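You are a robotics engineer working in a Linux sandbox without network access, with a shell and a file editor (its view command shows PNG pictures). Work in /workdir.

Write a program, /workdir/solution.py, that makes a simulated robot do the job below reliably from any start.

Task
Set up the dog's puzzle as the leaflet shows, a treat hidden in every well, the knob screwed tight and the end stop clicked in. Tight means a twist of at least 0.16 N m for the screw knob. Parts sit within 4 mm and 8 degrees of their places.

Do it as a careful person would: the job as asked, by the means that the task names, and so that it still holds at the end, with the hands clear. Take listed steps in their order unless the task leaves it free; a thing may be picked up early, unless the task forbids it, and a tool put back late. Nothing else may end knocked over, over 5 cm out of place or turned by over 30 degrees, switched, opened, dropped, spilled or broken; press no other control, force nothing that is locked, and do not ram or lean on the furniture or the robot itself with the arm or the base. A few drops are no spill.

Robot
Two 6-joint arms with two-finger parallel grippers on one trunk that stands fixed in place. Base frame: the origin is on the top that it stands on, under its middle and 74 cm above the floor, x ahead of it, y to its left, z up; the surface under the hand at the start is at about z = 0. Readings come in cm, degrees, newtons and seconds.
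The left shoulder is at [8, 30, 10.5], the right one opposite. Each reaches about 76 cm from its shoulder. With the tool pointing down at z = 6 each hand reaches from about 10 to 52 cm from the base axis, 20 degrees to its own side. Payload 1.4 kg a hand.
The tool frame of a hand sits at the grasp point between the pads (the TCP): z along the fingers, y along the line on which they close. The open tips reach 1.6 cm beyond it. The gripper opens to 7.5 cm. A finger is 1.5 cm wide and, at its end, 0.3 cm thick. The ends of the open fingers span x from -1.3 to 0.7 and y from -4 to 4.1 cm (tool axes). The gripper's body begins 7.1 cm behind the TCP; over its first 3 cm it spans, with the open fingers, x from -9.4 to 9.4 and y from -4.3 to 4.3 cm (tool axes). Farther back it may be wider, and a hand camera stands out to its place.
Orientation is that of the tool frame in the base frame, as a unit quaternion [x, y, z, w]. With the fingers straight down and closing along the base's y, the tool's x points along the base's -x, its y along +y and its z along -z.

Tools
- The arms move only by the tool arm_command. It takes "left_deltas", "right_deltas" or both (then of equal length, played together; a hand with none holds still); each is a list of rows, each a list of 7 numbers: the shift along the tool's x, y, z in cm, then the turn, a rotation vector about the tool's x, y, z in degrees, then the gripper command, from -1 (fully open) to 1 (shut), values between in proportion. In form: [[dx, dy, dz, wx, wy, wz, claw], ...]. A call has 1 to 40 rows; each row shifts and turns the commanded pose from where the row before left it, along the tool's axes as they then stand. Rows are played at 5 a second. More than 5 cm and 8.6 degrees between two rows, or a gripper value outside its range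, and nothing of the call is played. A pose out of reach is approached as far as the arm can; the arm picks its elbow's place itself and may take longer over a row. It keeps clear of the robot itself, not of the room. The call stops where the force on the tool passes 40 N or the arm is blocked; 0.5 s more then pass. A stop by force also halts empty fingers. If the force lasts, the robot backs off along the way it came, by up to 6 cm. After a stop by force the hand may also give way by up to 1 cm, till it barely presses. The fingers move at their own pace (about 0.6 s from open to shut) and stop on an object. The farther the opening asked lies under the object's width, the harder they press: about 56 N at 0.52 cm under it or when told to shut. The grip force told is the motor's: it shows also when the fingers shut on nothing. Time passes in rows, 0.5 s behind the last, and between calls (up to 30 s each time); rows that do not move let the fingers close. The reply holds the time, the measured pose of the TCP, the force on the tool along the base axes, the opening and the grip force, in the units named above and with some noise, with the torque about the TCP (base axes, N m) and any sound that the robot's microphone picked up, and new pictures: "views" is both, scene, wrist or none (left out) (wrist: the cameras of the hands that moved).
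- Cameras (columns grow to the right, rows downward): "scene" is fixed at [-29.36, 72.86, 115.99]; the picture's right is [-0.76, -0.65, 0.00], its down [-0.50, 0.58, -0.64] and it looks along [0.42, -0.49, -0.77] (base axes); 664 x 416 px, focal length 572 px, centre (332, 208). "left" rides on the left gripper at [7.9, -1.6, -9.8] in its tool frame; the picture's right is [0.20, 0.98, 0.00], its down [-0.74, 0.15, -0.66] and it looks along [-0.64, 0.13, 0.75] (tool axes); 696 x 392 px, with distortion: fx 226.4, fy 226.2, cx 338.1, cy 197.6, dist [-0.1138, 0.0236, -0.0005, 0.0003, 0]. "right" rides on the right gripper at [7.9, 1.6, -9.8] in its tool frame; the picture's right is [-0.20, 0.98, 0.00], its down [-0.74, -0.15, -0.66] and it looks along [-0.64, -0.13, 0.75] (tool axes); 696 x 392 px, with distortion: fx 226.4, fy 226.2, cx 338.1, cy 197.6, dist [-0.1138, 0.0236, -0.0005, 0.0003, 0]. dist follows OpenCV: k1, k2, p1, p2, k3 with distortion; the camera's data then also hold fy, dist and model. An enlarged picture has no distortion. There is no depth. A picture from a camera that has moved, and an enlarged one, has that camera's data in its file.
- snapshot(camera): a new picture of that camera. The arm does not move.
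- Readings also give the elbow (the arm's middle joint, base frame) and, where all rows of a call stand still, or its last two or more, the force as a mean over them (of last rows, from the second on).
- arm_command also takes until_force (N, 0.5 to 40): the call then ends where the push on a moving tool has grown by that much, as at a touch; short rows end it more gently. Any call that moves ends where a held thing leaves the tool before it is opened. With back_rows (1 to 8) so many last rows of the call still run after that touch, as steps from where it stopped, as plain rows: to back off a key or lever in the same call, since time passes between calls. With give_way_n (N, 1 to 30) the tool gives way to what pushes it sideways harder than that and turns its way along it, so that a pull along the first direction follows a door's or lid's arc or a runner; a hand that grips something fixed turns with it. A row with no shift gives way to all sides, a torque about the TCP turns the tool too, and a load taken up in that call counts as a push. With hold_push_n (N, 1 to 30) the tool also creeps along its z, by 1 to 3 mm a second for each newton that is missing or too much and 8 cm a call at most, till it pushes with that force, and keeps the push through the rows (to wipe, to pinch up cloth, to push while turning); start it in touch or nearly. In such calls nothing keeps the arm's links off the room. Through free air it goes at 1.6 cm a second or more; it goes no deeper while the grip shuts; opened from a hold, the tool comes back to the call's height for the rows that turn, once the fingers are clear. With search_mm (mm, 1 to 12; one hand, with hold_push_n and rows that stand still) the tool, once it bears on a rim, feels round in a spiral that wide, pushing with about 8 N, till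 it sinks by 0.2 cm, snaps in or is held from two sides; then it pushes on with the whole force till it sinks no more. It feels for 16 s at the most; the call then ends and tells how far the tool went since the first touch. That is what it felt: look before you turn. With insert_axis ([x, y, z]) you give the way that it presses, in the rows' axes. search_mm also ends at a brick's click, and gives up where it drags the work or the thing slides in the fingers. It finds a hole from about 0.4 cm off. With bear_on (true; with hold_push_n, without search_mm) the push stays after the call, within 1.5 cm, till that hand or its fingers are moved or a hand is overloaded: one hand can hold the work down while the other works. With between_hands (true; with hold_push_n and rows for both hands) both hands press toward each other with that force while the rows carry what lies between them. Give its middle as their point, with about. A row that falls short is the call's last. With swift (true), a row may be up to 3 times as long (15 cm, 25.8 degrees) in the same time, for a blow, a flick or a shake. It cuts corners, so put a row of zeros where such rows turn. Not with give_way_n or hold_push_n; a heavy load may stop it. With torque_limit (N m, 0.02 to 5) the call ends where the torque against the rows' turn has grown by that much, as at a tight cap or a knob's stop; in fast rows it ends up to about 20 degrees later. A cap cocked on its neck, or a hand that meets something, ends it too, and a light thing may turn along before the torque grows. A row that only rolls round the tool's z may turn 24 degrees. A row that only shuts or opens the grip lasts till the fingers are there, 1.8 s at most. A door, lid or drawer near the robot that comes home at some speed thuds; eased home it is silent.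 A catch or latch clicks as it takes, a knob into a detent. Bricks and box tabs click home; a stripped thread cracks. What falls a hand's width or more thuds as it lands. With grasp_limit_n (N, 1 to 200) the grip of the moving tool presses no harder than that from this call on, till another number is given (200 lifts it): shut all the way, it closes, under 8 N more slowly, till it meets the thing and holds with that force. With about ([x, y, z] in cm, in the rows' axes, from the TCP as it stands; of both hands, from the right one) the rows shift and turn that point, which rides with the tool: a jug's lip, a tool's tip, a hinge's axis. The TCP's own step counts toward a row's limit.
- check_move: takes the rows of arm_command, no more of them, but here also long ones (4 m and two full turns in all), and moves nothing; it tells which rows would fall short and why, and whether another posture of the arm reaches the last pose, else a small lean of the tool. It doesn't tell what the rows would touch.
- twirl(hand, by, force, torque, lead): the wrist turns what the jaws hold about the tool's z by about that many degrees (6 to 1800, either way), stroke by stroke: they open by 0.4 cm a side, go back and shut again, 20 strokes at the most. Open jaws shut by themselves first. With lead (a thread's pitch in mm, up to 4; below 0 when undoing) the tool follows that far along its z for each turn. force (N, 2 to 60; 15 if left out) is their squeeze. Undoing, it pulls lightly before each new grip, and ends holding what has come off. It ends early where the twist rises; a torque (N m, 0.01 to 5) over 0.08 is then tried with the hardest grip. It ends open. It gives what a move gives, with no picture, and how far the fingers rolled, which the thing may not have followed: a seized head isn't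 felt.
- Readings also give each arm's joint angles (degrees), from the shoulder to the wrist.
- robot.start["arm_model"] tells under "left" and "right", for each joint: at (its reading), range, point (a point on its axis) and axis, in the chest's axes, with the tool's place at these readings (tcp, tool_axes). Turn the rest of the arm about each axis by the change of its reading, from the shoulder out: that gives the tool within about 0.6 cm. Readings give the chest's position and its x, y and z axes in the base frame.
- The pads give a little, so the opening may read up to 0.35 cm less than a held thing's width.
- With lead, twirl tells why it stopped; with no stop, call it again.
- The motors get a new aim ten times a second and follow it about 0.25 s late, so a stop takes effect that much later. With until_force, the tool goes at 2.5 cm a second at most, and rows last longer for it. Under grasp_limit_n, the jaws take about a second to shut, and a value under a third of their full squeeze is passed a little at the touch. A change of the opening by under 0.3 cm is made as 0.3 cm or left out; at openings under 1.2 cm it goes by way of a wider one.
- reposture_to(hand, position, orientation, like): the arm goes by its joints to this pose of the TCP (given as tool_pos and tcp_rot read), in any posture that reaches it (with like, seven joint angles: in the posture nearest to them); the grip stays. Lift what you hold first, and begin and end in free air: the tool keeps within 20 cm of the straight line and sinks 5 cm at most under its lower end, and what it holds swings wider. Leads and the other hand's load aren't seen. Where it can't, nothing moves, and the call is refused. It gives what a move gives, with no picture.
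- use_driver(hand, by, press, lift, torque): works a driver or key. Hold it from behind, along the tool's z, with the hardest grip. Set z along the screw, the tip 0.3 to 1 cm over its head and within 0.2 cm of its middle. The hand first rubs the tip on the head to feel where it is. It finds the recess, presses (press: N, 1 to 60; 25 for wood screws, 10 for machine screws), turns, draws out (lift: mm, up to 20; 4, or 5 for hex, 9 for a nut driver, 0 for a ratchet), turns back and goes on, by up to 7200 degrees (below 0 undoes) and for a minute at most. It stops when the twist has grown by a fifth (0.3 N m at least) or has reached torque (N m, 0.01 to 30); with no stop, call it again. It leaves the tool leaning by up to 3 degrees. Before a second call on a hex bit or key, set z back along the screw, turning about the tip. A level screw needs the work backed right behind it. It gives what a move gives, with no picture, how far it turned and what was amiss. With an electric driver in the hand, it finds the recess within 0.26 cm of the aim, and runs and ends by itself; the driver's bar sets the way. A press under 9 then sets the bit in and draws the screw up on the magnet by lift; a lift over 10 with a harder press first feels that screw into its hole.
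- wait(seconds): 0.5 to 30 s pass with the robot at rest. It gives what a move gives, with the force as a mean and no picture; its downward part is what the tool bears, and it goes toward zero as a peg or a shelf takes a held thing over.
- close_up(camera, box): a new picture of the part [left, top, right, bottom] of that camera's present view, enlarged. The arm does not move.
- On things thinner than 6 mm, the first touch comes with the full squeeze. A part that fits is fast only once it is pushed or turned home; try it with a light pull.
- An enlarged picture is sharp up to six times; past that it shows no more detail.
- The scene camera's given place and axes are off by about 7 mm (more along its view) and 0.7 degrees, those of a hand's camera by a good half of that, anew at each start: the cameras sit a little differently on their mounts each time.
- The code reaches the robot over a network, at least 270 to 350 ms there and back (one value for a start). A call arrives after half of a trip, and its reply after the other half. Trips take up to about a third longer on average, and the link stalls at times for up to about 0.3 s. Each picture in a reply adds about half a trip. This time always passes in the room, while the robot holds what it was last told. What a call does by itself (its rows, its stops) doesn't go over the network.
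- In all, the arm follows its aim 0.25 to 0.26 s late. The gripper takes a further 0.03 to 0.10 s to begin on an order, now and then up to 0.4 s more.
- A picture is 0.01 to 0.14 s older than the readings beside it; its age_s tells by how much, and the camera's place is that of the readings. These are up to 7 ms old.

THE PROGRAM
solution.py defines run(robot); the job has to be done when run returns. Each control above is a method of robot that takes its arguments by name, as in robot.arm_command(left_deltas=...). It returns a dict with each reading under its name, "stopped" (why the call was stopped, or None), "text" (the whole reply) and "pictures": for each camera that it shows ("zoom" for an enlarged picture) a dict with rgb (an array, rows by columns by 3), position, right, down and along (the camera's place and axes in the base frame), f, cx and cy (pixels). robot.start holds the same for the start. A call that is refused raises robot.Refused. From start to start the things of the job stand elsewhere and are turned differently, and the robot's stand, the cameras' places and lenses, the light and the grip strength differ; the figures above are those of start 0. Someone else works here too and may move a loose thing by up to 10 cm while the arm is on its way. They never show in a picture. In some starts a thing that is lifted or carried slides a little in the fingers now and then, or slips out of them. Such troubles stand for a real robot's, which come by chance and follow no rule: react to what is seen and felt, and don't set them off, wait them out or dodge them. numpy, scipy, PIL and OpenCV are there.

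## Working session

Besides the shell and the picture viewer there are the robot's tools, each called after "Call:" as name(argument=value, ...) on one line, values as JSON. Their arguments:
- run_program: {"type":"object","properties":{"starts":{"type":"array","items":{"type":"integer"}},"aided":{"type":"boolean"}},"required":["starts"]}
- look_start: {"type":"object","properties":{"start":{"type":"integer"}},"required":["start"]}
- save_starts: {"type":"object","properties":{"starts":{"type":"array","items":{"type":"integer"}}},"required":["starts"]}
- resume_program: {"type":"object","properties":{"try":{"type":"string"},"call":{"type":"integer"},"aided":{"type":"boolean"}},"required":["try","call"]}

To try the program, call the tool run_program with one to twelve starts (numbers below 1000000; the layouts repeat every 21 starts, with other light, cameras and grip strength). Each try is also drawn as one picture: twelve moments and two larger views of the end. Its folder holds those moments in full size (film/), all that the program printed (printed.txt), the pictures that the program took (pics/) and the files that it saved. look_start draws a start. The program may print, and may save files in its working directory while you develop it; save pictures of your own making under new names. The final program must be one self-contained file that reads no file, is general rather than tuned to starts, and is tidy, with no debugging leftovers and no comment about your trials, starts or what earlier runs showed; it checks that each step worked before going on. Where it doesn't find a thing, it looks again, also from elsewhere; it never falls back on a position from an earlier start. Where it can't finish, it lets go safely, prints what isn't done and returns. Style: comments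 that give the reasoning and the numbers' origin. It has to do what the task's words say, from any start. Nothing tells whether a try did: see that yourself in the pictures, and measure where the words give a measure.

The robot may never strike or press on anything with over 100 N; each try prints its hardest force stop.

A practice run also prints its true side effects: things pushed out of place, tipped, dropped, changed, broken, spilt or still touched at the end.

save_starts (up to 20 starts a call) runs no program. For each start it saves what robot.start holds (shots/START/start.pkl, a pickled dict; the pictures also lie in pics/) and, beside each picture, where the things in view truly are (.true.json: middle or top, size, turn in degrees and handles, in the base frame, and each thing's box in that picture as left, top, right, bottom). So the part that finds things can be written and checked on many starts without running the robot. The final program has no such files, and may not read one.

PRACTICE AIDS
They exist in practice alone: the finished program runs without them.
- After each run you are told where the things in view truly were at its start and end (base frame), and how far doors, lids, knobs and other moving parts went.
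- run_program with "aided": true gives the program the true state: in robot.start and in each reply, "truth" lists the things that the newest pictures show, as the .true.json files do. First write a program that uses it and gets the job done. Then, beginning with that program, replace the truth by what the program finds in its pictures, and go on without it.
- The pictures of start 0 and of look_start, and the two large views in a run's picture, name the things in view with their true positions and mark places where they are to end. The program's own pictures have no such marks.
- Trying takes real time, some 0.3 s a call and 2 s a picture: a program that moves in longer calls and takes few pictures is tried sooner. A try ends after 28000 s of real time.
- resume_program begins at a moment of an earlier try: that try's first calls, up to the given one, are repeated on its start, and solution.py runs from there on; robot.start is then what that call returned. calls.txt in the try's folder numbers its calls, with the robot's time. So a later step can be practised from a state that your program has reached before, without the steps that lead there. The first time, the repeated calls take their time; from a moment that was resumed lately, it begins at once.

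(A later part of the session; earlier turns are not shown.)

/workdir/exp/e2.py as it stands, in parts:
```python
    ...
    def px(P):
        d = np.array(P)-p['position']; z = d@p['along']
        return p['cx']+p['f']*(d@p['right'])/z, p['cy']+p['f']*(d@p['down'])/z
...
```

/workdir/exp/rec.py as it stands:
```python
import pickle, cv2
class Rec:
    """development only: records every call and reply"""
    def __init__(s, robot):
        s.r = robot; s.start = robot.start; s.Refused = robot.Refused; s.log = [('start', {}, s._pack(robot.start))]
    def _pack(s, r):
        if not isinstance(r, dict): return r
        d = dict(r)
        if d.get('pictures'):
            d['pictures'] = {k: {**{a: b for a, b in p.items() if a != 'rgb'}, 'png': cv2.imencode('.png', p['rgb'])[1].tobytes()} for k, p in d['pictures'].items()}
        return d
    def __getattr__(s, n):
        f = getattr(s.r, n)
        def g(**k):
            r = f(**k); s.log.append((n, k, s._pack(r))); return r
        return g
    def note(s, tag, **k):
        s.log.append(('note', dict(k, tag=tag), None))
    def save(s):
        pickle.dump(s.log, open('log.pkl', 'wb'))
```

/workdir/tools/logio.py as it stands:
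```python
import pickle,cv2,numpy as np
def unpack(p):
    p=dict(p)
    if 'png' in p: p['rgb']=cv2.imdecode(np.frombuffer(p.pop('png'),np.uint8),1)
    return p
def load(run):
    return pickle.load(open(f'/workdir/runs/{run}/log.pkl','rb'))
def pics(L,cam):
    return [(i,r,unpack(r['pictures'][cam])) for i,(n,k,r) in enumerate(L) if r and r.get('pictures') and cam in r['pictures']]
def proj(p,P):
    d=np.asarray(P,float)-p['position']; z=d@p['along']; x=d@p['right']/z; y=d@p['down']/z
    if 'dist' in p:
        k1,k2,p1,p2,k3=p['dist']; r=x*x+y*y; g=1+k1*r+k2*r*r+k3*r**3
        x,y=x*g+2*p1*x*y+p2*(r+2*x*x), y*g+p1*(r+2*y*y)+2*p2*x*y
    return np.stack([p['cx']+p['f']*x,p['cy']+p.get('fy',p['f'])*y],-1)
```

View /workdir/tmp/a.png

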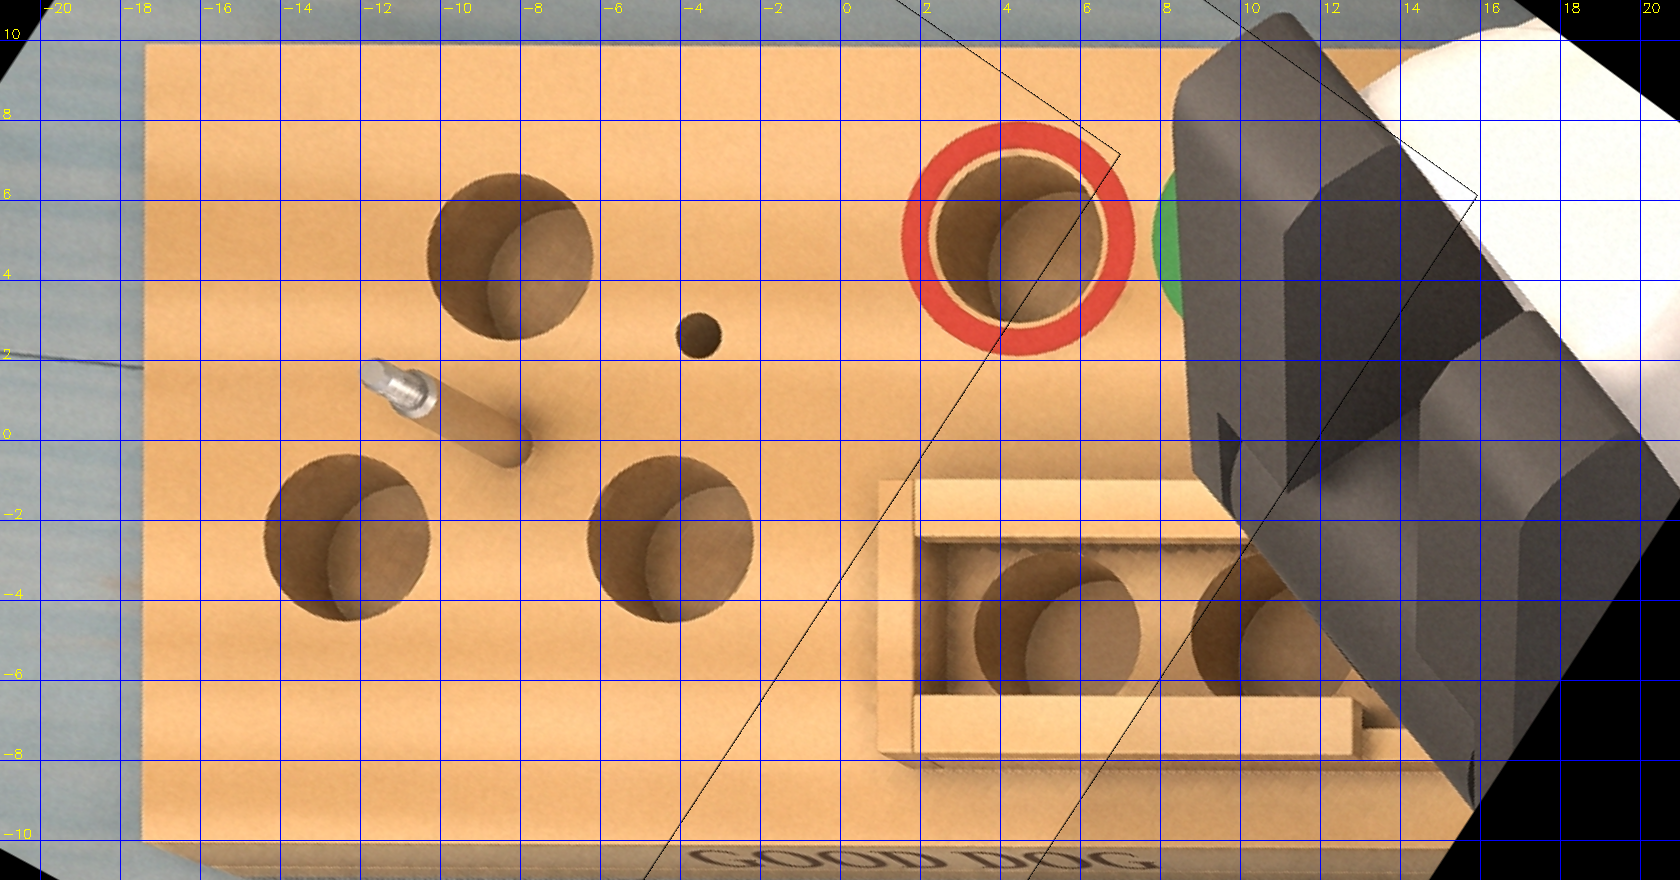

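```bash
cd /workdir
cat > tmp/col.py <<'EOF'
import sys; sys.path[:0]=['/workdir/tools','/workdir/exp']
from logio import *; import json
from PIL import Image, ImageDraw
W=1100; im=Image.new('RGB',(W,W),'white'); d=ImageDraw.Draw(im)
def xy(a,b): return (W/2+a*260, W/2-b*260-100)
for g in np.arange(-2,2.1,.5): d.line([xy(g,-3),xy(g,3)],fill='#ddd'); d.line([xy(-3,g),xy(3,g)],fill='#ddd'); d.text(xy(g,-2.3),str(g),fill='black'); d.text(xy(-2.05,g),str(g),fill='black')
refs=[]
for s in range(20):
    st=pickle.load(open(f'shots/{s}/start.pkl','rb'))
    for c in ('scene','left','right'):
        p=st['pictures'][c]; rgb=p['rgb'].astype(float)
        X,Y=np.meshgrid(np.arange(0,55,1.),np.arange(-60,60,1.)); P=np.stack([X,Y,X*0],-1).reshape(-1,3)
        dd=P-p['position']; P=P[(dd@p['along'])/np.linalg.norm(dd,axis=1)>.45]
        uv=proj(p,P).round().astype(int); uv=uv[(uv>=0).all(1)&(uv<rgb.shape[1::-1]).all(1)]
        v=rgb[uv[:,1],uv[:,0]]+4; v=v[v[:,1]>np.percentile(v[:,1],30)]; k=np.log(v[:,2]/v[:,0]); ref=np.median(v[k>np.percentile(k,55)],0)
        refs.append(ref)
        for t in json.load(open(f'shots/{s}/pics/000_{c}.true.json'))['things']:
            l,tp,r,b=t['box']; cx,cy=(l+r)/2,(tp+b)/2; w,h=(r-l)/6,(b-tp)/6
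            pt=rgb[int(max(cy-h,0)):int(cy+h)+1,int(max(cx-w,0)):int(cx+w)+1].reshape(-1,3)+4
            if not len(pt): continue
            m=np.median(pt,0)/ref; a,bb=np.log(m[0]/m[1]),np.log(m[2]/m[1]); x,y=xy(a,bb)
            col={'dog':'tan','bon':'brown','red':'red','gre':'green','yel':'gold','blu':'blue','ora':'orange','spa':'gray','puz':'teal','loc':'purple'}.get(t['name'][:3],'black')
            d.ellipse([x-2,y-2,x+2,y+2],fill=col)
im.save('tmp/a.png'); refs=np.array(refs); print(refs.round()[:18].tolist()); print(np.log(refs[:,[0,2]]/refs[:,[1]]).mean(0),np.log(refs[:,[0,2]]/refs[:,[1]]).std(0),refs[:,1].min(),refs[:,1].max())
EOF
python3 tmp/col.py
```

```text
Traceback (most recent call last):
  File "/workdir/tmp/col.py", line 18, in <module>
    l,tp,r,b=t['box']; cx,cy=(l+r)/2,(tp+b)/2; w,h=(r-l)/6,(b-tp)/6
             ~^^^^^^^
KeyError: 'box'
```

View /workdir/tmp/a.png

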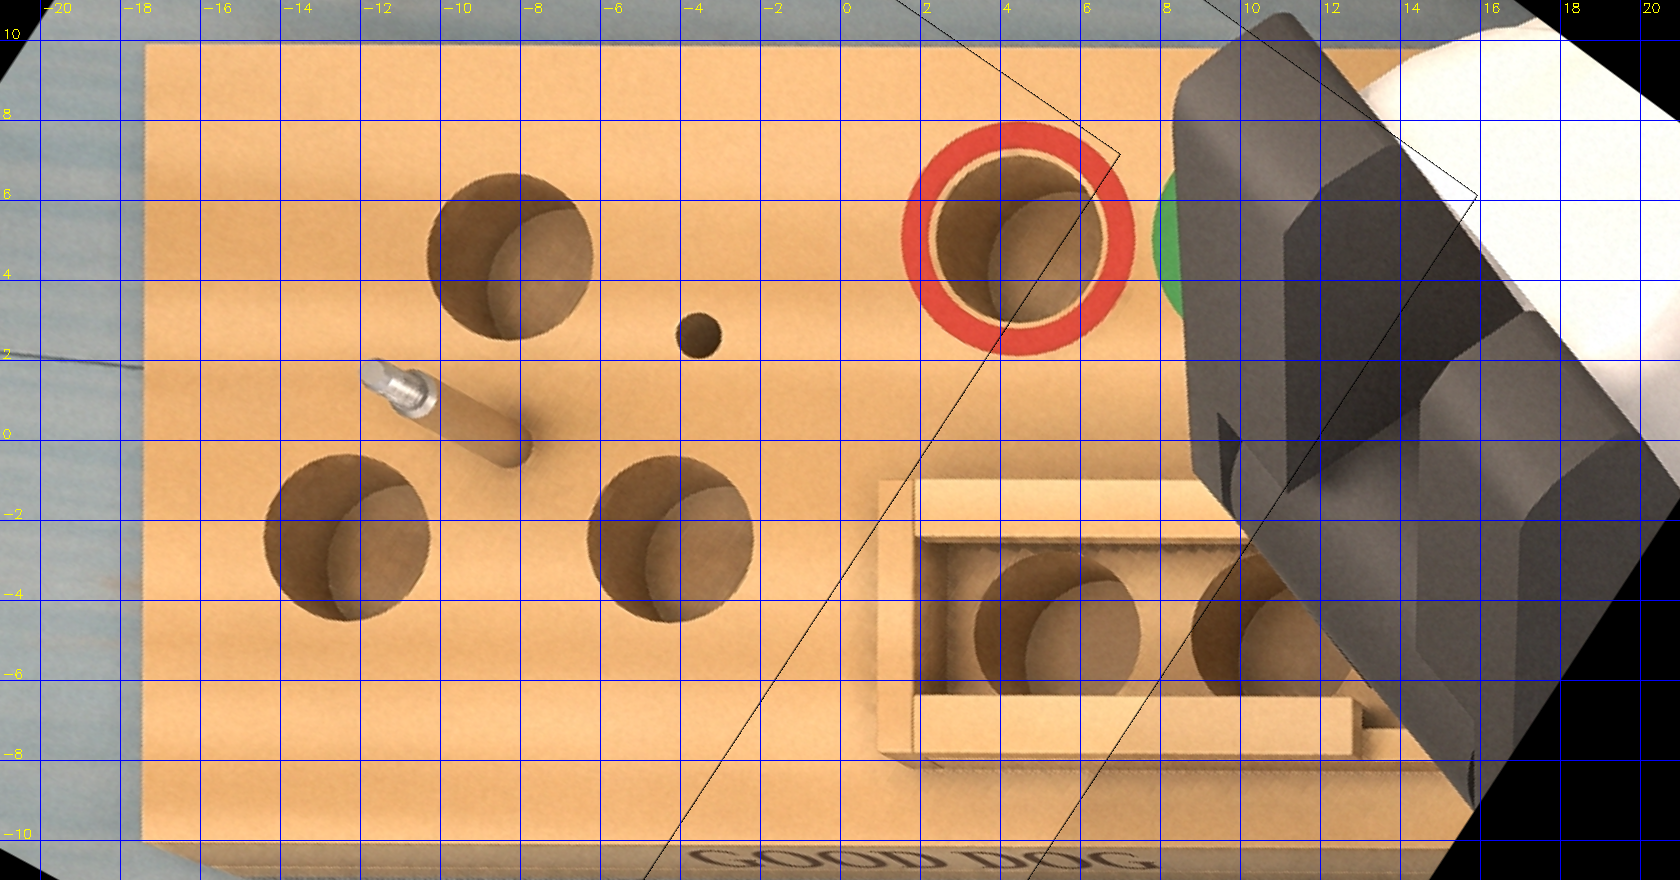

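```bash
cd /workdir; sed -i "s/            l,tp,r,b=t\['box'\]/            if 'box' not in t: continue\n            l,tp,r,b=t['box']/" tmp/col.py; python3 tmp/col.py
```

```text
[[152.0, 158.0, 157.0], [137.0, 144.0, 142.0], [130.0, 139.0, 140.0], [106.0, 123.0, 129.0], [123.0, 139.0, 146.0], [119.0, 130.0, 132.0], [145.0, 168.0, 165.0], [130.0, 142.0, 135.0], [133.0, 140.0, 134.0], [129.0, 137.0, 132.0], [128.0, 139.0, 142.0], [149.0, 159.0, 158.0], [149.0, 159.0, 164.0], [153.0, 174.0, 188.0], [154.0, 171.0, 186.0], [133.0, 151.0, 160.0], [123.0, 151.0, 167.0], [75.0, 85.0, 90.0]]
[-0.09896049  0.01243771] [0.04203822 0.03869034] 85.0 200.0
```

View /workdir/tmp/a.png

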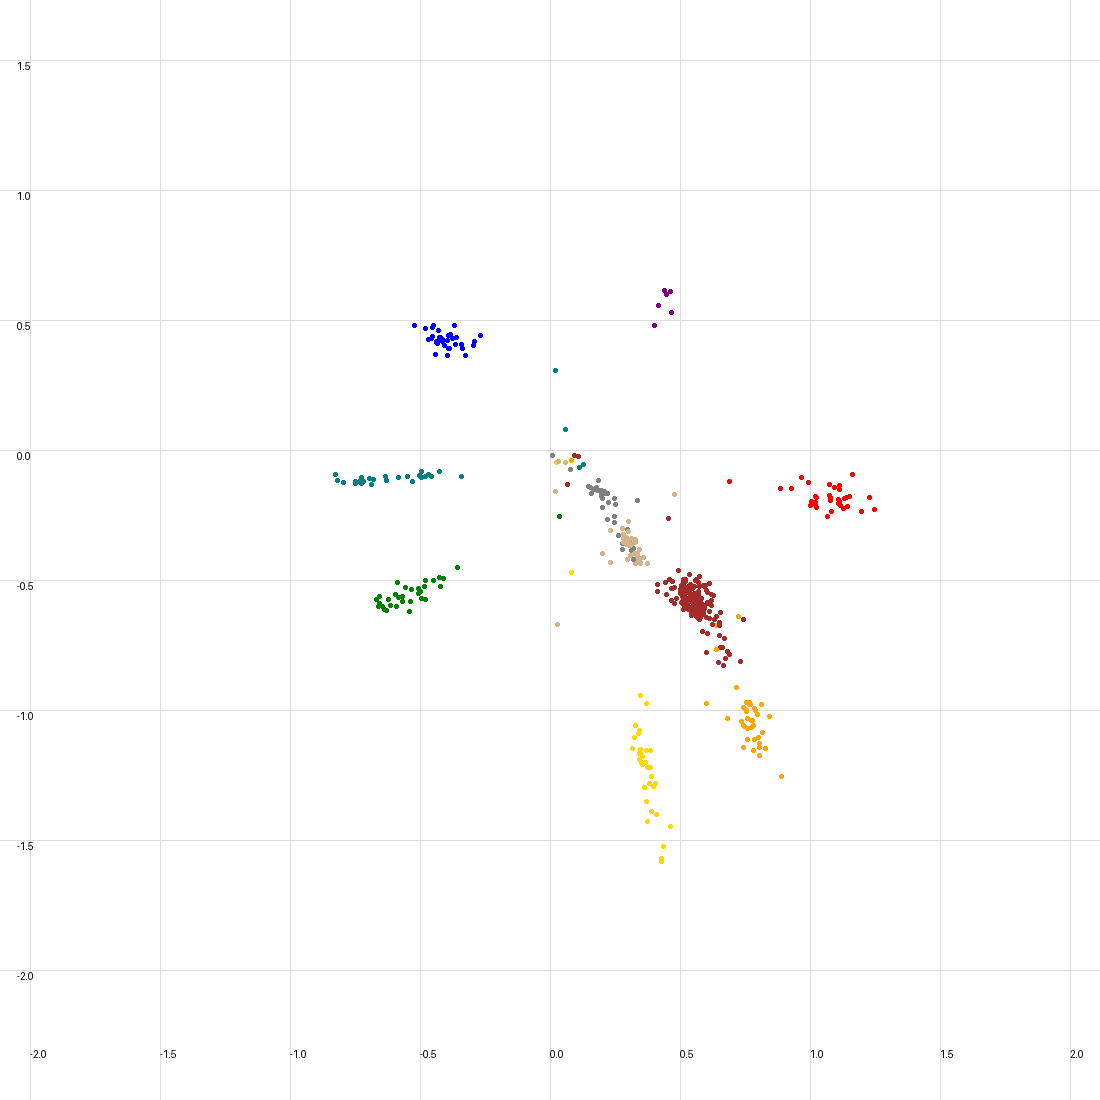

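```bash
cd /workdir; cat > src/a_geom.py <<'EOF'
import itertools

import cv2
import numpy as np
from scipy.spatial.transform import Rotation


# ---------------------------------------------------------------------------
# Geometry. Lengths are cm, angles degrees, poses 4 x 4 matrices.
# ---------------------------------------------------------------------------

def rx(a):
    c, s = np.cos(np.radians(a)), np.sin(np.radians(a))
    return np.array([[1, 0, 0], [0, c, -s], [0, s, c]])


def ry(a):
    c, s = np.cos(np.radians(a)), np.sin(np.radians(a))
    return np.array([[c, 0, s], [0, 1, 0], [-s, 0, c]])


def rz(a):
    c, s = np.cos(np.radians(a)), np.sin(np.radians(a))
    return np.array([[c, -s, 0], [s, c, 0], [0, 0, 1]])


def pose(R=None, p=(0, 0, 0)):
    T = np.eye(4)
    T[:3, 3] = p
    if R is not None:
        T[:3, :3] = R
    return T


def shift(x=0.0, y=0.0, z=0.0):
    return pose(None, (x, y, z))


def inv(T):
    return pose(T[:3, :3].T, -T[:3, :3].T @ T[:3, 3])


def apply(T, points):
    return np.asarray(points, float) @ T[:3, :3].T + T[:3, 3]


def from_step(x):
    """The pose of a step [shift, rotation vector], as in a row of arm_command."""
    return pose(cv2.Rodrigues(np.radians(np.asarray(x[3:6], float)))[0], x[:3])


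def to_step(T):
    return np.r_[T[:3, 3], Rotation.from_matrix(T[:3, :3]).as_rotvec(degrees=True)]


def adjoint(T):
    """Carries a small step made in the frame T into the frame that T is given in."""
    R, (x, y, z) = T[:3, :3], np.radians(T[:3, 3])
    return np.block([[R, np.array([[0, -z, y], [z, 0, -x], [-y, x, 0]]) @ R],
                     [np.zeros((3, 3)), R]])


def spread(*sigmas):
    return np.diag(np.square(np.array(sigmas, float)))


def norm(v):
    return np.linalg.norm(v, axis=-1)


def unit(v):
    return v / np.maximum(norm(v), 1e-9)[..., None]


def wrap(angle, period=360.0):
    return (angle + period / 2) % period - period / 2


def bearing(v):
    return np.degrees(np.arctan2(v[1], v[0]))


def yaw_of(T):
    return bearing(T[:2, 0])


def lean_of(T):
    return np.degrees(np.arccos(np.clip(T[2, 2], -1, 1)))


def ring(radius, z, centre=(0, 0), n=48):
    a = np.arange(n) * 2 * np.pi / n
    return np.c_[centre[0] + radius * np.cos(a), centre[1] + radius * np.sin(a), np.full(n, z)]


def turned(*profile, centre=(0, 0), n=48):
    """The corners of a convex turned piece, from its (radius, height) pairs."""
    return np.vstack([ring(r, z, centre, n) for r, z in profile])


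def block(xs, ys, zs):
    return np.array(list(itertools.product(xs, ys, zs)), float)

EOF
cat > src/c_vision.py <<'EOF'

# ---------------------------------------------------------------------------
# Seeing: colours, outlines, and fitting a shape's pose to a picture's edges.
# ---------------------------------------------------------------------------

# Each colour as log(R/G), log(B/G) and log(G), all relative to the table top,
# which takes out a camera's gain and cast; then how far it scatters along its
# hue's ray, across it and in brightness.
COLOURS = {
    'table': (0.00, 0.00, -0.05, 0.07, 0.07, 0.30),
    'white': (0.16, -0.13, 0.30, 0.07, 0.06, 0.20),
    'black': (0.10, -0.07, -1.30, 0.12, 0.10, 0.35),
    'wood': (0.32, -0.39, 0.00, 0.11, 0.06, 0.45),
    'treat': (0.57, -0.60, -0.50, 0.13, 0.06, 0.40),
    'orange': (0.78, -1.07, -0.35, 0.20, 0.08, 0.45),
    'yellow': (0.36, -1.20, 0.00, 0.28, 0.08, 0.45),
    'red': (1.08, -0.18, -0.85, 0.22, 0.09, 0.50),
    'green': (-0.55, -0.55, -0.30, 0.18, 0.08, 0.45),
    'teal': (-0.68, -0.11, -0.20, 0.20, 0.07, 0.45),
    'blue': (-0.41, 0.43, -0.60, 0.13, 0.08, 0.45),
    'purple': (0.44, 0.57, -0.90, 0.16, 0.09, 0.50),
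}


class View:
    """A picture with its camera. `told` is the camera's pose as the robot gives it."""

    def __init__(self, picture, white=None):
        self.rgb = picture['rgb'].astype(np.float32)
        self.size = np.array(self.rgb.shape[1::-1])
        self.focal = np.array([picture['f'], picture.get('fy', picture['f'])])
        self.centre = np.array([picture['cx'], picture['cy']]) - 0.5
        self.dist = np.array(picture.get('dist', np.zeros(5)), float)
        axes = np.array([picture['right'], picture['down'], picture['along']], float).T
        self.told = pose(Rotation.from_matrix(axes).as_matrix(), picture['position'])
        self.pose = self.told
        self.white = white
        self.gripper = []
        self._maps = {}

    def pixels(self, P):
        """Pixels of points in the camera's frame; far outside for points behind it."""
        z = np.maximum(P[..., 2], 1e-3)
        x, y = np.clip(P[..., 0] / z, -9, 9), np.clip(P[..., 1] / z, -9, 9)
        k1, k2, p1, p2, _ = self.dist
        r = x * x + y * y
        gain = 1 + r * (k1 + r * k2)
        xy = np.stack([x * gain + 2 * p1 * x * y + p2 * (r + 2 * x * x),
                       y * gain + 2 * p2 * x * y + p1 * (r + 2 * y * y)], -1)
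        return xy * self.focal + self.centre

    def project(self, P):
        return self.pixels(apply(inv(self.pose), P))

    def rays(self, uv):
        """Directions in the camera's frame, with z = 1."""
        uv = np.asarray(uv, float)
        ray = np.concatenate([(uv - self.centre) / self.focal, np.ones(uv.shape[:-1] + (1,))], -1)
        for _ in range(25 if self.dist.any() else 0):
            ray[..., :2] += 0.8 * (uv - self.pixels(ray)) / self.focal
        return ray

    def at_height(self, uv, z):
        d = self.rays(uv) @ self.pose[:3, :3].T
        return self.pose[:3, 3] + d * ((z - self.pose[2, 3]) / np.minimum(d[..., 2:], -1e-3))

    def shows(self, uv, margin=3):
        return ((uv >= margin) & (uv <= self.size - 1 - margin)).all(-1)

    @staticmethod
    def read(image, uv):
        uv = uv.astype(np.float32)
        flat = uv.reshape(-1, uv.shape[-2], 2)
        out = cv2.remap(image, flat, None, cv2.INTER_LINEAR, borderMode=cv2.BORDER_REPLICATE)
        return out.reshape(uv.shape[:-1] + image.shape[2:])

    def table_colour(self):
        """The bluish half of the brighter pixels where the table should be."""
        x, y = np.meshgrid(np.arange(0, 55.0), np.arange(-60, 60.0))
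        uv = self.project(np.c_[x.ravel(), y.ravel(), np.zeros(x.size)])
        uv = uv[self.shows(uv)].astype(int)
        rgb = self.rgb[uv[:, 1], uv[:, 0]] + 4
        rgb = rgb[rgb[:, 1] > np.percentile(rgb[:, 1], 30)]
        blueness = rgb[:, 2] / rgb[:, 0]
        return np.median(rgb[blueness >= np.percentile(blueness, 55)], 0)

    def map(self, name):
        """How well each pixel goes with a colour (0 to 1); 'dark' is falling log brightness."""
        if not self._maps:
            if self.white is None:
                self.white = self.table_colour()
            log = np.log((cv2.GaussianBlur(self.rgb, (0, 0), 0.7) + 4) / self.white.astype(np.float32))
            a, b, g = log[..., 0] - log[..., 1], log[..., 2] - log[..., 1], log[..., 1]
            scores = []
            for ca, cb, cg, along, across, bright in COLOURS.values():
                ua, ub = map(float, unit(np.array([ca + 1e-6, cb])))
                d = ((((a - ca) * ua + (b - cb) * ub) / along) ** 2
                     + (((a - ca) * ub - (b - cb) * ua) / across) ** 2 + ((g - cg) / bright) ** 2)
                scores.append((1 + d / 8) ** -4)
            total = sum(scores) + 1e-5
            self._maps = {k: s / total for k, s in zip(COLOURS, scores)}
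            self._maps['dark'] = -1.5 * log.mean(-1)
            self._maps['bright'] = -self._maps['dark']
        return self._maps[name]


def flat(P):
    return P[:, :2] / np.maximum(P[:, 2:], 0.05)


def hull(P):
    """Indices of the corners that outline a convex piece (camera frame), anticlockwise."""
    return cv2.convexHull(flat(P).astype(np.float32), returnPoints=False).ravel()


def covered(points, pieces, margin=0.0):
    """Which points appear within the outline of one of the pieces (all in the camera's frame)."""
    xy, out = flat(points), np.zeros(len(points), bool)
    for piece in pieces:
        if piece[:, 2].max() < 0.5:
            continue
        corners = flat(piece)[hull(piece)]
        if len(corners) > 2:
            along = unit(np.roll(corners, -1, 0) - corners)
            normal = np.c_[along[:, 1], -along[:, 0]]
            out |= ((xy @ normal.T - (corners * normal).sum(1)).max(1) < margin)
    return out


class Edges:
    """Samples on a shape's edges: each has a point, a direction along the edge, one that
    leads out of its colour, and that colour's name."""

    def __init__(self, point=(), along=(), out=(), colour=()):
        self.point, self.along, self.out = (np.reshape(a, (-1, 3)) for a in (point, along, out))
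        self.colour = np.broadcast_to(np.asarray(colour, 'U8'), len(self.point))

    def __add__(self, other):
        return Edges(*(np.concatenate([a, b]) for a, b in zip(vars(self).values(), vars(other).values())))

    def __getitem__(self, keep):
        return Edges(*(a[keep] for a in vars(self).values()))

    def __len__(self):
        return len(self.point)


def circle_edges(radius, z, centre, colour, n=40):
    out = ring(1.0, 0.0, n=n)
    return Edges(ring(radius, z, centre, n), np.cross([0, 0, 1.0], out), out, colour)


def line_edges(a, b, out, colour, step=0.6):
    a, b = np.array(a, float), np.array(b, float)
    n = max(int(norm(b - a) / step), 1)
    points = a + (b - a) * ((np.arange(n) + 0.5) / n)[:, None]
    return Edges(points, np.tile(unit(b - a), (n, 1)), np.tile(out, (n, 1)), colour)


def outline(pieces, T, colour, step=0.2):
    """The silhouette of a solid made of convex pieces, with T its pose in the camera's frame."""
    seen = [apply(T, piece) for piece in pieces]
    eye = inv(T)[:3, 3]
    edges = Edges()
    for i, piece in enumerate(pieces):
        corners = piece[hull(seen[i])]
        sides = np.roll(corners, -1, 0) - corners
        ends = np.cumsum(norm(sides))
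        s = np.arange(step / 2, ends[-1], step)
        k = np.searchsorted(ends, s)
        along = unit(sides[k])
        points = corners[k] + sides[k] - along * (ends[k] - s)[:, None]
        found = Edges(points, along, unit(np.cross(along, points - eye)), colour)
        edges = edges + found[~covered(apply(T, points), seen[:i] + seen[i + 1:], 0.002)]
    return edges


def edge_pixels(view, edges, T):
    """Where the samples fall in the picture, and the edges' outward normals there."""
    uv = view.pixels(apply(T, edges.point))
    along = unit(view.pixels(apply(T, edges.point + 0.01 * edges.along)) - uv)
    normal = np.c_[along[:, 1], -along[:, 0]]
    out = view.pixels(apply(T, edges.point + 0.01 * edges.out)) - uv
    return uv, normal * np.where((out * normal).sum(1) < 0, -1, 1)[:, None]


def find_edges(view, edges, uv, normal, reach):
    """How far along each normal the edge really lies (pixels), and whether there is one.

    The colour map says which edge it is; the peak of the plain RGB gradient beside it says
    where, since a threshold on blurred colours would lie off the true edge."""
    t = np.arange(-reach - 4, reach + 4.1, 0.5)
    line = uv[:, None] + normal[:, None] * t[None, :, None]
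    side = np.c_[normal[:, 1], -normal[:, 0]][:, None]
    rgb = sum(view.read(view.rgb, line + k * side) for k in (-1, 0, 1)) / 3
    member = np.zeros(line.shape[:2], np.float32)
    for name in np.unique(edges.colour):
        member[edges.colour == name] = view.read(view.map(name), line[edges.colour == name])
    slope = np.zeros_like(member)
    slope[:, 2:-2] = norm(rgb[:, 4:] - rgb[:, :-4] + rgb[:, 3:-1] - rgb[:, 1:-3])
    drop = np.zeros_like(member)
    drop[:, 6:-6] = np.minimum(member[:, :-12] - member[:, 12:], 1)
    peak = (slope >= np.roll(slope, 1, 1)) & (slope > np.roll(slope, -1, 1))
    peak &= (drop > 0.25) & (slope > 0.07 * view.white[1]) & (np.abs(t) <= reach)
    score = peak * drop * np.sqrt(slope) * np.exp(-0.7 * (t / reach) ** 2)
    k, rows = np.clip(score.argmax(1), 1, len(t) - 2), np.arange(len(uv))
    a, b, c = slope[rows, k - 1], slope[rows, k], slope[rows, k + 1]
    offset = t[k] + 0.25 * (a - c) / np.minimum(a - 2 * b + c, -1e-6)
    good = score[rows, k] > 0
    return np.where(good, offset, 0.0), good


def pixel_jacobian(view, points, normal, T):
    """How the samples move along their normals with a small step of the shape."""
    P = apply(T, points)
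    uv = view.pixels(P)
    g = np.stack([((view.pixels(P + 1e-3 * T[:3, i]) - uv) * normal).sum(1) for i in range(3)], 1) * 1e3
    return np.c_[g, np.radians(np.cross(points, g))]


class Fit:
    """A shape's pose in the camera's frame, what the picture alone knows of it (an information
    matrix in the shape's frame) and the share of the edge samples that it bears out."""

    def __init__(self, T, information=None, count=0, share=0.0):
        self.T, self.count, self.share = T, count, share
        self.information = np.zeros((6, 6)) if information is None else information


def visible_edges(view, edges_of, T):
    edges = edges_of(T)
    P = apply(T, edges.point)
    return edges[view.shows(view.pixels(P), 5) & ~covered(P, view.gripper, 0.012)]


def coarse_pose(view, edges_of, T, prior, rng):
    """Search the prior's range for the pose whose edges part the colours best: ever narrower
    rounds of random poses, each drawn round the best of the round before."""
    mean, cov, precision = np.zeros(6), prior * 1.5, np.linalg.inv(prior)
    zoom = view.focal[0] / 226
    for width, count in ((5, 2500), (4, 800), (3, 500), (2, 400)):
        at = T @ from_step(mean)
        edges = edges_of(at)
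        edges = edges[view.shows(view.pixels(apply(at, edges.point)), -20)]
        edges = edges[rng.permutation(len(edges))[:200]]
        if len(edges) < 8:
            break
        normal = edge_pixels(view, edges, at)[1] * width * zoom ** 0.5
        steps = rng.multivariate_normal(mean, cov, count)
        R = Rotation.from_rotvec(steps[:, 3:], degrees=True).as_matrix()
        uv = view.pixels(apply(T, edges.point @ R.transpose(0, 2, 1) + steps[:, None, :3]))
        drop = np.zeros(uv.shape[:2], np.float32)
        for name in np.unique(edges.colour):
            k, image = edges.colour == name, view.map(name)
            drop[:, k] = view.read(image, uv[:, k] - normal[k]) - view.read(image, uv[:, k] + normal[k])
        score = (np.clip(drop, -0.5, 1) * view.shows(uv, 0)).mean(1)
        score -= 0.002 * ((steps @ precision) * steps).sum(1)
        best = steps[np.argsort(-score)[:20]]
        mean = best[0]
        cov = 0.5 * np.cov(best.T) + 0.03 * cov
    return T @ from_step(mean)


def fit_pose(view, edges_of, T0, prior, T=None, reaches=(8, 5, 3, 2)):
    """Robust least squares on the edges, held to T0 by the covariance `prior`."""
    T = T0 if T is None else T
    precision = np.linalg.inv(prior)
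    fit = Fit(T)
    for reach in reaches:
        edges = visible_edges(view, edges_of, T)
        if len(edges) < 8:
            return Fit(T)
        uv, normal = edge_pixels(view, edges, T)
        offset, good = find_edges(view, edges, uv, normal, reach)
        target = uv + normal * offset[:, None]
        # Neighbouring samples share their errors, so together they count as 40 of 0.5 px.
        worth = min(1.0, 40 / len(edges)) / 0.5 ** 2
        for _ in range(4):
            miss = ((target - view.pixels(apply(T, edges.point))) * normal).sum(1)
            weight = worth * good / (1 + (miss / (0.3 * reach)) ** 2) ** 2
            J = pixel_jacobian(view, edges.point, normal, T)
            information = J.T @ (J * weight[:, None])
            pull = J.T @ (weight * miss) - precision @ to_step(inv(T0) @ T)
            T = T @ from_step(np.linalg.solve(information + precision, pull))
        near = good & (np.abs(miss) < 1.0 * (view.focal[0] / 226) ** 0.5)
        fit = Fit(T, information, int(near.sum()), float(near.mean()))
    return fit

EOF
cat > tools/dev.py <<'EOF'
import sys,glob,types
sys.path[:0]=['/workdir/tools','/workdir/exp']
from logio import *
_src=''.join(open(f).read() for f in sorted(glob.glob('/workdir/src/*.py')))
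open('/workdir/tmp/sol_dev.py','w').write(_src)
sys.path.insert(0,'/workdir/tmp')
import sol_dev as S
from sol_dev import *
np.set_printoptions(suppress=True,linewidth=170,precision=3)
def draw(view,edges,T,k=1,col=(255,0,255),im=None):
    if im is None: im=cv2.resize(view.rgb.astype(np.uint8),None,fx=k,fy=k,interpolation=cv2.INTER_CUBIC)
    for u in view.pixels(apply(T,edges.point)):
        cv2.circle(im,(int((u[0]+.5)*k),int((u[1]+.5)*k)),1 if k>2 else 0,col,-1)
    return im
def sheet(ims,cols,out='/workdir/tmp/a.png'):
    h=max(i.shape[0] for i in ims);w=max(i.shape[1] for i in ims)
    M=np.zeros((h*((len(ims)+cols-1)//cols),w*cols,3),np.uint8)
    for n,i in enumerate(ims): M[n//cols*h:n//cols*h+i.shape[0],n%cols*w:n%cols*w+i.shape[1]]=i
    cv2.imwrite(out,M[...,::-1])
EOF
cat > tmp/bfit.py <<'EOF'
import sys; sys.path.insert(0,'/workdir/tools')
from dev import *
import time
G0=dict(top=3.0,px=-9.85,wr=4.7,R=2.08,ring=2.93,sx=2.9,sd=6.25,sy=5.15,cx=3.85,cd=5.4,cy=-4.75,ex=14.2,er=.75,kr=5.5,ka=30,kR=.57)
def board_all(g):
    z=g['top']; E=Edges()
    for a in (90,210,330): E=E+circle_edges(g['R'],z,np.array([g['px'],0])+g['wr']*rz(a)[:2,0],'dark')
    for i,c in enumerate(('red','green','yellow')):
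        E=E+circle_edges(g['ring'],z,(g['sx']+i*g['sd'],g['sy']),c)
    for i in (0,1): E=E+circle_edges(g['R'],z,(g['cx']+i*g['cd'],g['cy']),'dark')
    E=E+circle_edges(g['er'],z,(g['ex'],g['cy']),'dark',20)+circle_edges(g['kR'],z,np.array([g['px'],0])+g['kr']*rz(g['ka'])[:2,0],'dark',20)
    for s in (-1,1):
        E=E+line_edges((-19,10*s,z),(19,10*s,z),(0,s,0),'wood')+line_edges((19*s,-10,z),(19*s,10,z),(s,0,0),'wood')
    return E
OCC=[block((.2,19),(-8.1,-7.3),(3,3.8)),block((.2,19),(-2.2,-1.4),(3,3.8)),block((.2,12),(-8.1,-6.7),(3.7,4.1)),block((.2,12),(-2.8,-1.4),(3.7,4.1)),block((.2,1.1),(-8.1,-1.4),(3,4.1)),turned((.6,3),(.6,7.9),centre=(-9.85,0))]
def keep(E,T):
    eye=inv(T)[:3,3]
    k=~covered(apply(T,E.point),[apply(T,o) for o in OCC],0.008)
    return k&~((E.colour=='wood')&(((eye-E.point)*E.out).sum(1)>-0.5))
E0=board_all(G0)
edges_of=lambda T:E0[keep(E0,T)]
if __name__=='__main__':
  rng=np.random.default_rng(0); ims=[]; data=[]
  for run in ('005_start0','005_start11','005_start13'):
    L=load(run); b=[t for t in L[0][2]['truth'] if 'board' in t['name']][0]
    B=pose(rz(b['yaw']),[*b['centre'][:2],0])
    for name in ('left','right'):
        P=pics(L,name); white=View(P[0][2]).table_colour()
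        for i,r,p in P[2:]:
            v=View(p,white); t=time.time()
            poly=np.array([[273,150],[140,262],[200,392],[460,392],[510,320],[403,170],[380,295],[255,315]],float)
            if name=='right': poly[:,0]=684-poly[:,0]
            ray=v.rays(poly)*10; v.gripper=[ray[[0,1,2,7]],ray[[2,3,4,6,7]],ray[[4,5,6]]]
            T0=inv(v.told)@B; A=adjoint(inv(T0)); prior=A@spread(.8,.8,.8,3,3,3)@A.T
            fits=[fit_pose(v,edges_of,T0,prior,coarse_pose(v,edges_of,T0,prior,rng)) for _ in range(2)]
            f=max(fits,key=lambda f:f.count)
            d=to_step(inv(v.told)@B@inv(f.T))
            print(run,name,i,[x.count for x in fits],round(f.share,2),d.round(2),round(time.time()-t,2))
            data.append((run,name,i,B,f.T,white,v.gripper,f.count,f.share))
            if i%7==0: ims.append(draw(v,visible_edges(v,edges_of,f.T),f.T))
  pickle.dump(data,open('/workdir/tmp/bfit.pkl','wb'))
  sheet(ims[:9],3)
EOF
python3 tmp/bfit.py > tmp/bfit.txt; awk 'NR%4==0' tmp/bfit.txt
```

```text
005_start0 left 10 [216, 216] 1.0 [-0.17  0.38  0.76  1.07  3.13  0.61] 0.26
005_start0 left 18 [296, 297] 0.91 [-0.13 -0.93 -0.41  2.91 -0.97 -3.46] 0.28
005_start0 left 26 [322, 322] 0.96 [ 0.37 -0.54 -0.37  3.16  0.02 -2.64] 0.26
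005_start0 left 34 [118, 118] 1.0 [-0.06  0.56  0.68  1.59  2.52  0.27] 0.23
005_start0 left 42 [164, 164] 1.0 [-0.1   0.15  1.01  0.31  3.36  0.61] 0.27
005_start0 right 55 [342, 342] 0.92 [-0.94 -0.23  0.59  0.51  2.59 -0.88] 0.27
005_start0 right 63 [288, 288] 0.94 [-1.1  -0.6   0.57  0.8   2.68 -0.57] 0.28
005_start0 right 71 [363, 363] 0.94 [-1.14 -0.4   0.55  0.38  2.24 -0.73] 0.27
005_start0 right 79 [359, 359] 0.99 [-1.03 -0.57  0.56  1.05  2.26 -0.58] 0.27
005_start0 right 87 [389, 389] 0.96 [-0.97 -0.2   0.61  1.13  2.26 -1.  ] 0.27
005_start0 right 95 [224, 226] 0.92 [-0.7  -0.13  0.3   1.09  1.39 -1.75] 0.29
005_start11 left 10 [283, 282] 0.85 [-0.53 -0.49  0.89  2.17  2.51 -2.17] 0.3
005_start11 left 18 [169, 169] 1.0 [-0.47 -0.27  1.63  0.19  3.53 -0.5 ] 0.29
005_start11 left 26 [166, 166] 1.0 [-0.6  -0.24  1.81 -0.4   3.58 -0.68] 0.27
005_start11 left 34 [326, 326] 0.93 [-0.7  -0.35  1.79 -0.38  3.96 -0.73] 0.29
005_start11 left 42 [275, 275] 0.97 [-0.59 -0.57  1.55 -0.31  3.67 -0.46] 0.29
005_start11 right 55 [290, 289] 0.93 [ 0.02 -0.47  0.98 -1.9   1.31 -1.11] 0.3
005_start11 right 63 [280, 280] 0.95 [-0.13 -0.81  0.8  -0.92  2.46 -0.23] 0.29
005_start11 right 71 [382, 382] 0.92 [ 0.07 -0.56  1.35 -2.02  0.87 -1.21] 0.27
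005_start11 right 79 [329, 329] 0.95 [ 0.23 -0.37  1.51 -1.6   1.2  -0.88] 0.27
005_start11 right 87 [278, 278] 0.93 [ 0.22 -0.55  1.24 -1.53  1.5  -0.76] 0.27
005_start11 right 95 [242, 242] 0.88 [-1.04 -0.15  0.31  2.1   2.65  0.16] 0.27
005_start13 left 10 [266, 266] 1.0 [-0.1  -0.52 -0.17 -0.88  0.34 -1.75] 0.3
005_start13 left 18 [187, 187] 1.0 [ 0.15 -0.23 -0.28 -0.51 -0.03 -1.53] 0.27
005_start13 left 26 [374, 374] 0.97 [-0.73 -0.32 -0.04 -0.99  1.1  -0.61] 0.28
005_start13 left 34 [161, 161] 1.0 [ 0.15 -0.2  -0.15 -0.17 -0.06 -1.92] 0.28
005_start13 left 42 [334, 333] 0.92 [-1.05 -0.08  0.28 -0.41  1.45 -0.26] 0.28
005_start13 right 55 [405, 405] 0.91 [ 0.03 -0.79  1.48 -2.28 -2.32 -1.12] 0.35
005_start13 right 63 [341, 341] 0.95 [ 0.27 -0.66  0.74  0.18 -2.84 -1.67] 0.28
005_start13 right 71 [334, 334] 0.84 [ 0.35 -0.21  0.69  1.07 -2.96 -1.68] 0.28
005_start13 right 79 [343, 343] 0.91 [ 0.3   0.01  0.54  2.04 -2.59 -0.97] 0.28
005_start13 right 87 [307, 307] 0.89 [ 0.09  0.04  0.43  3.27 -0.72  0.26] 0.28
005_start13 right 95 [362, 362] 0.9 [-0.08 -0.01  0.34  3.12 -1.83 -0.16] 0.31
```

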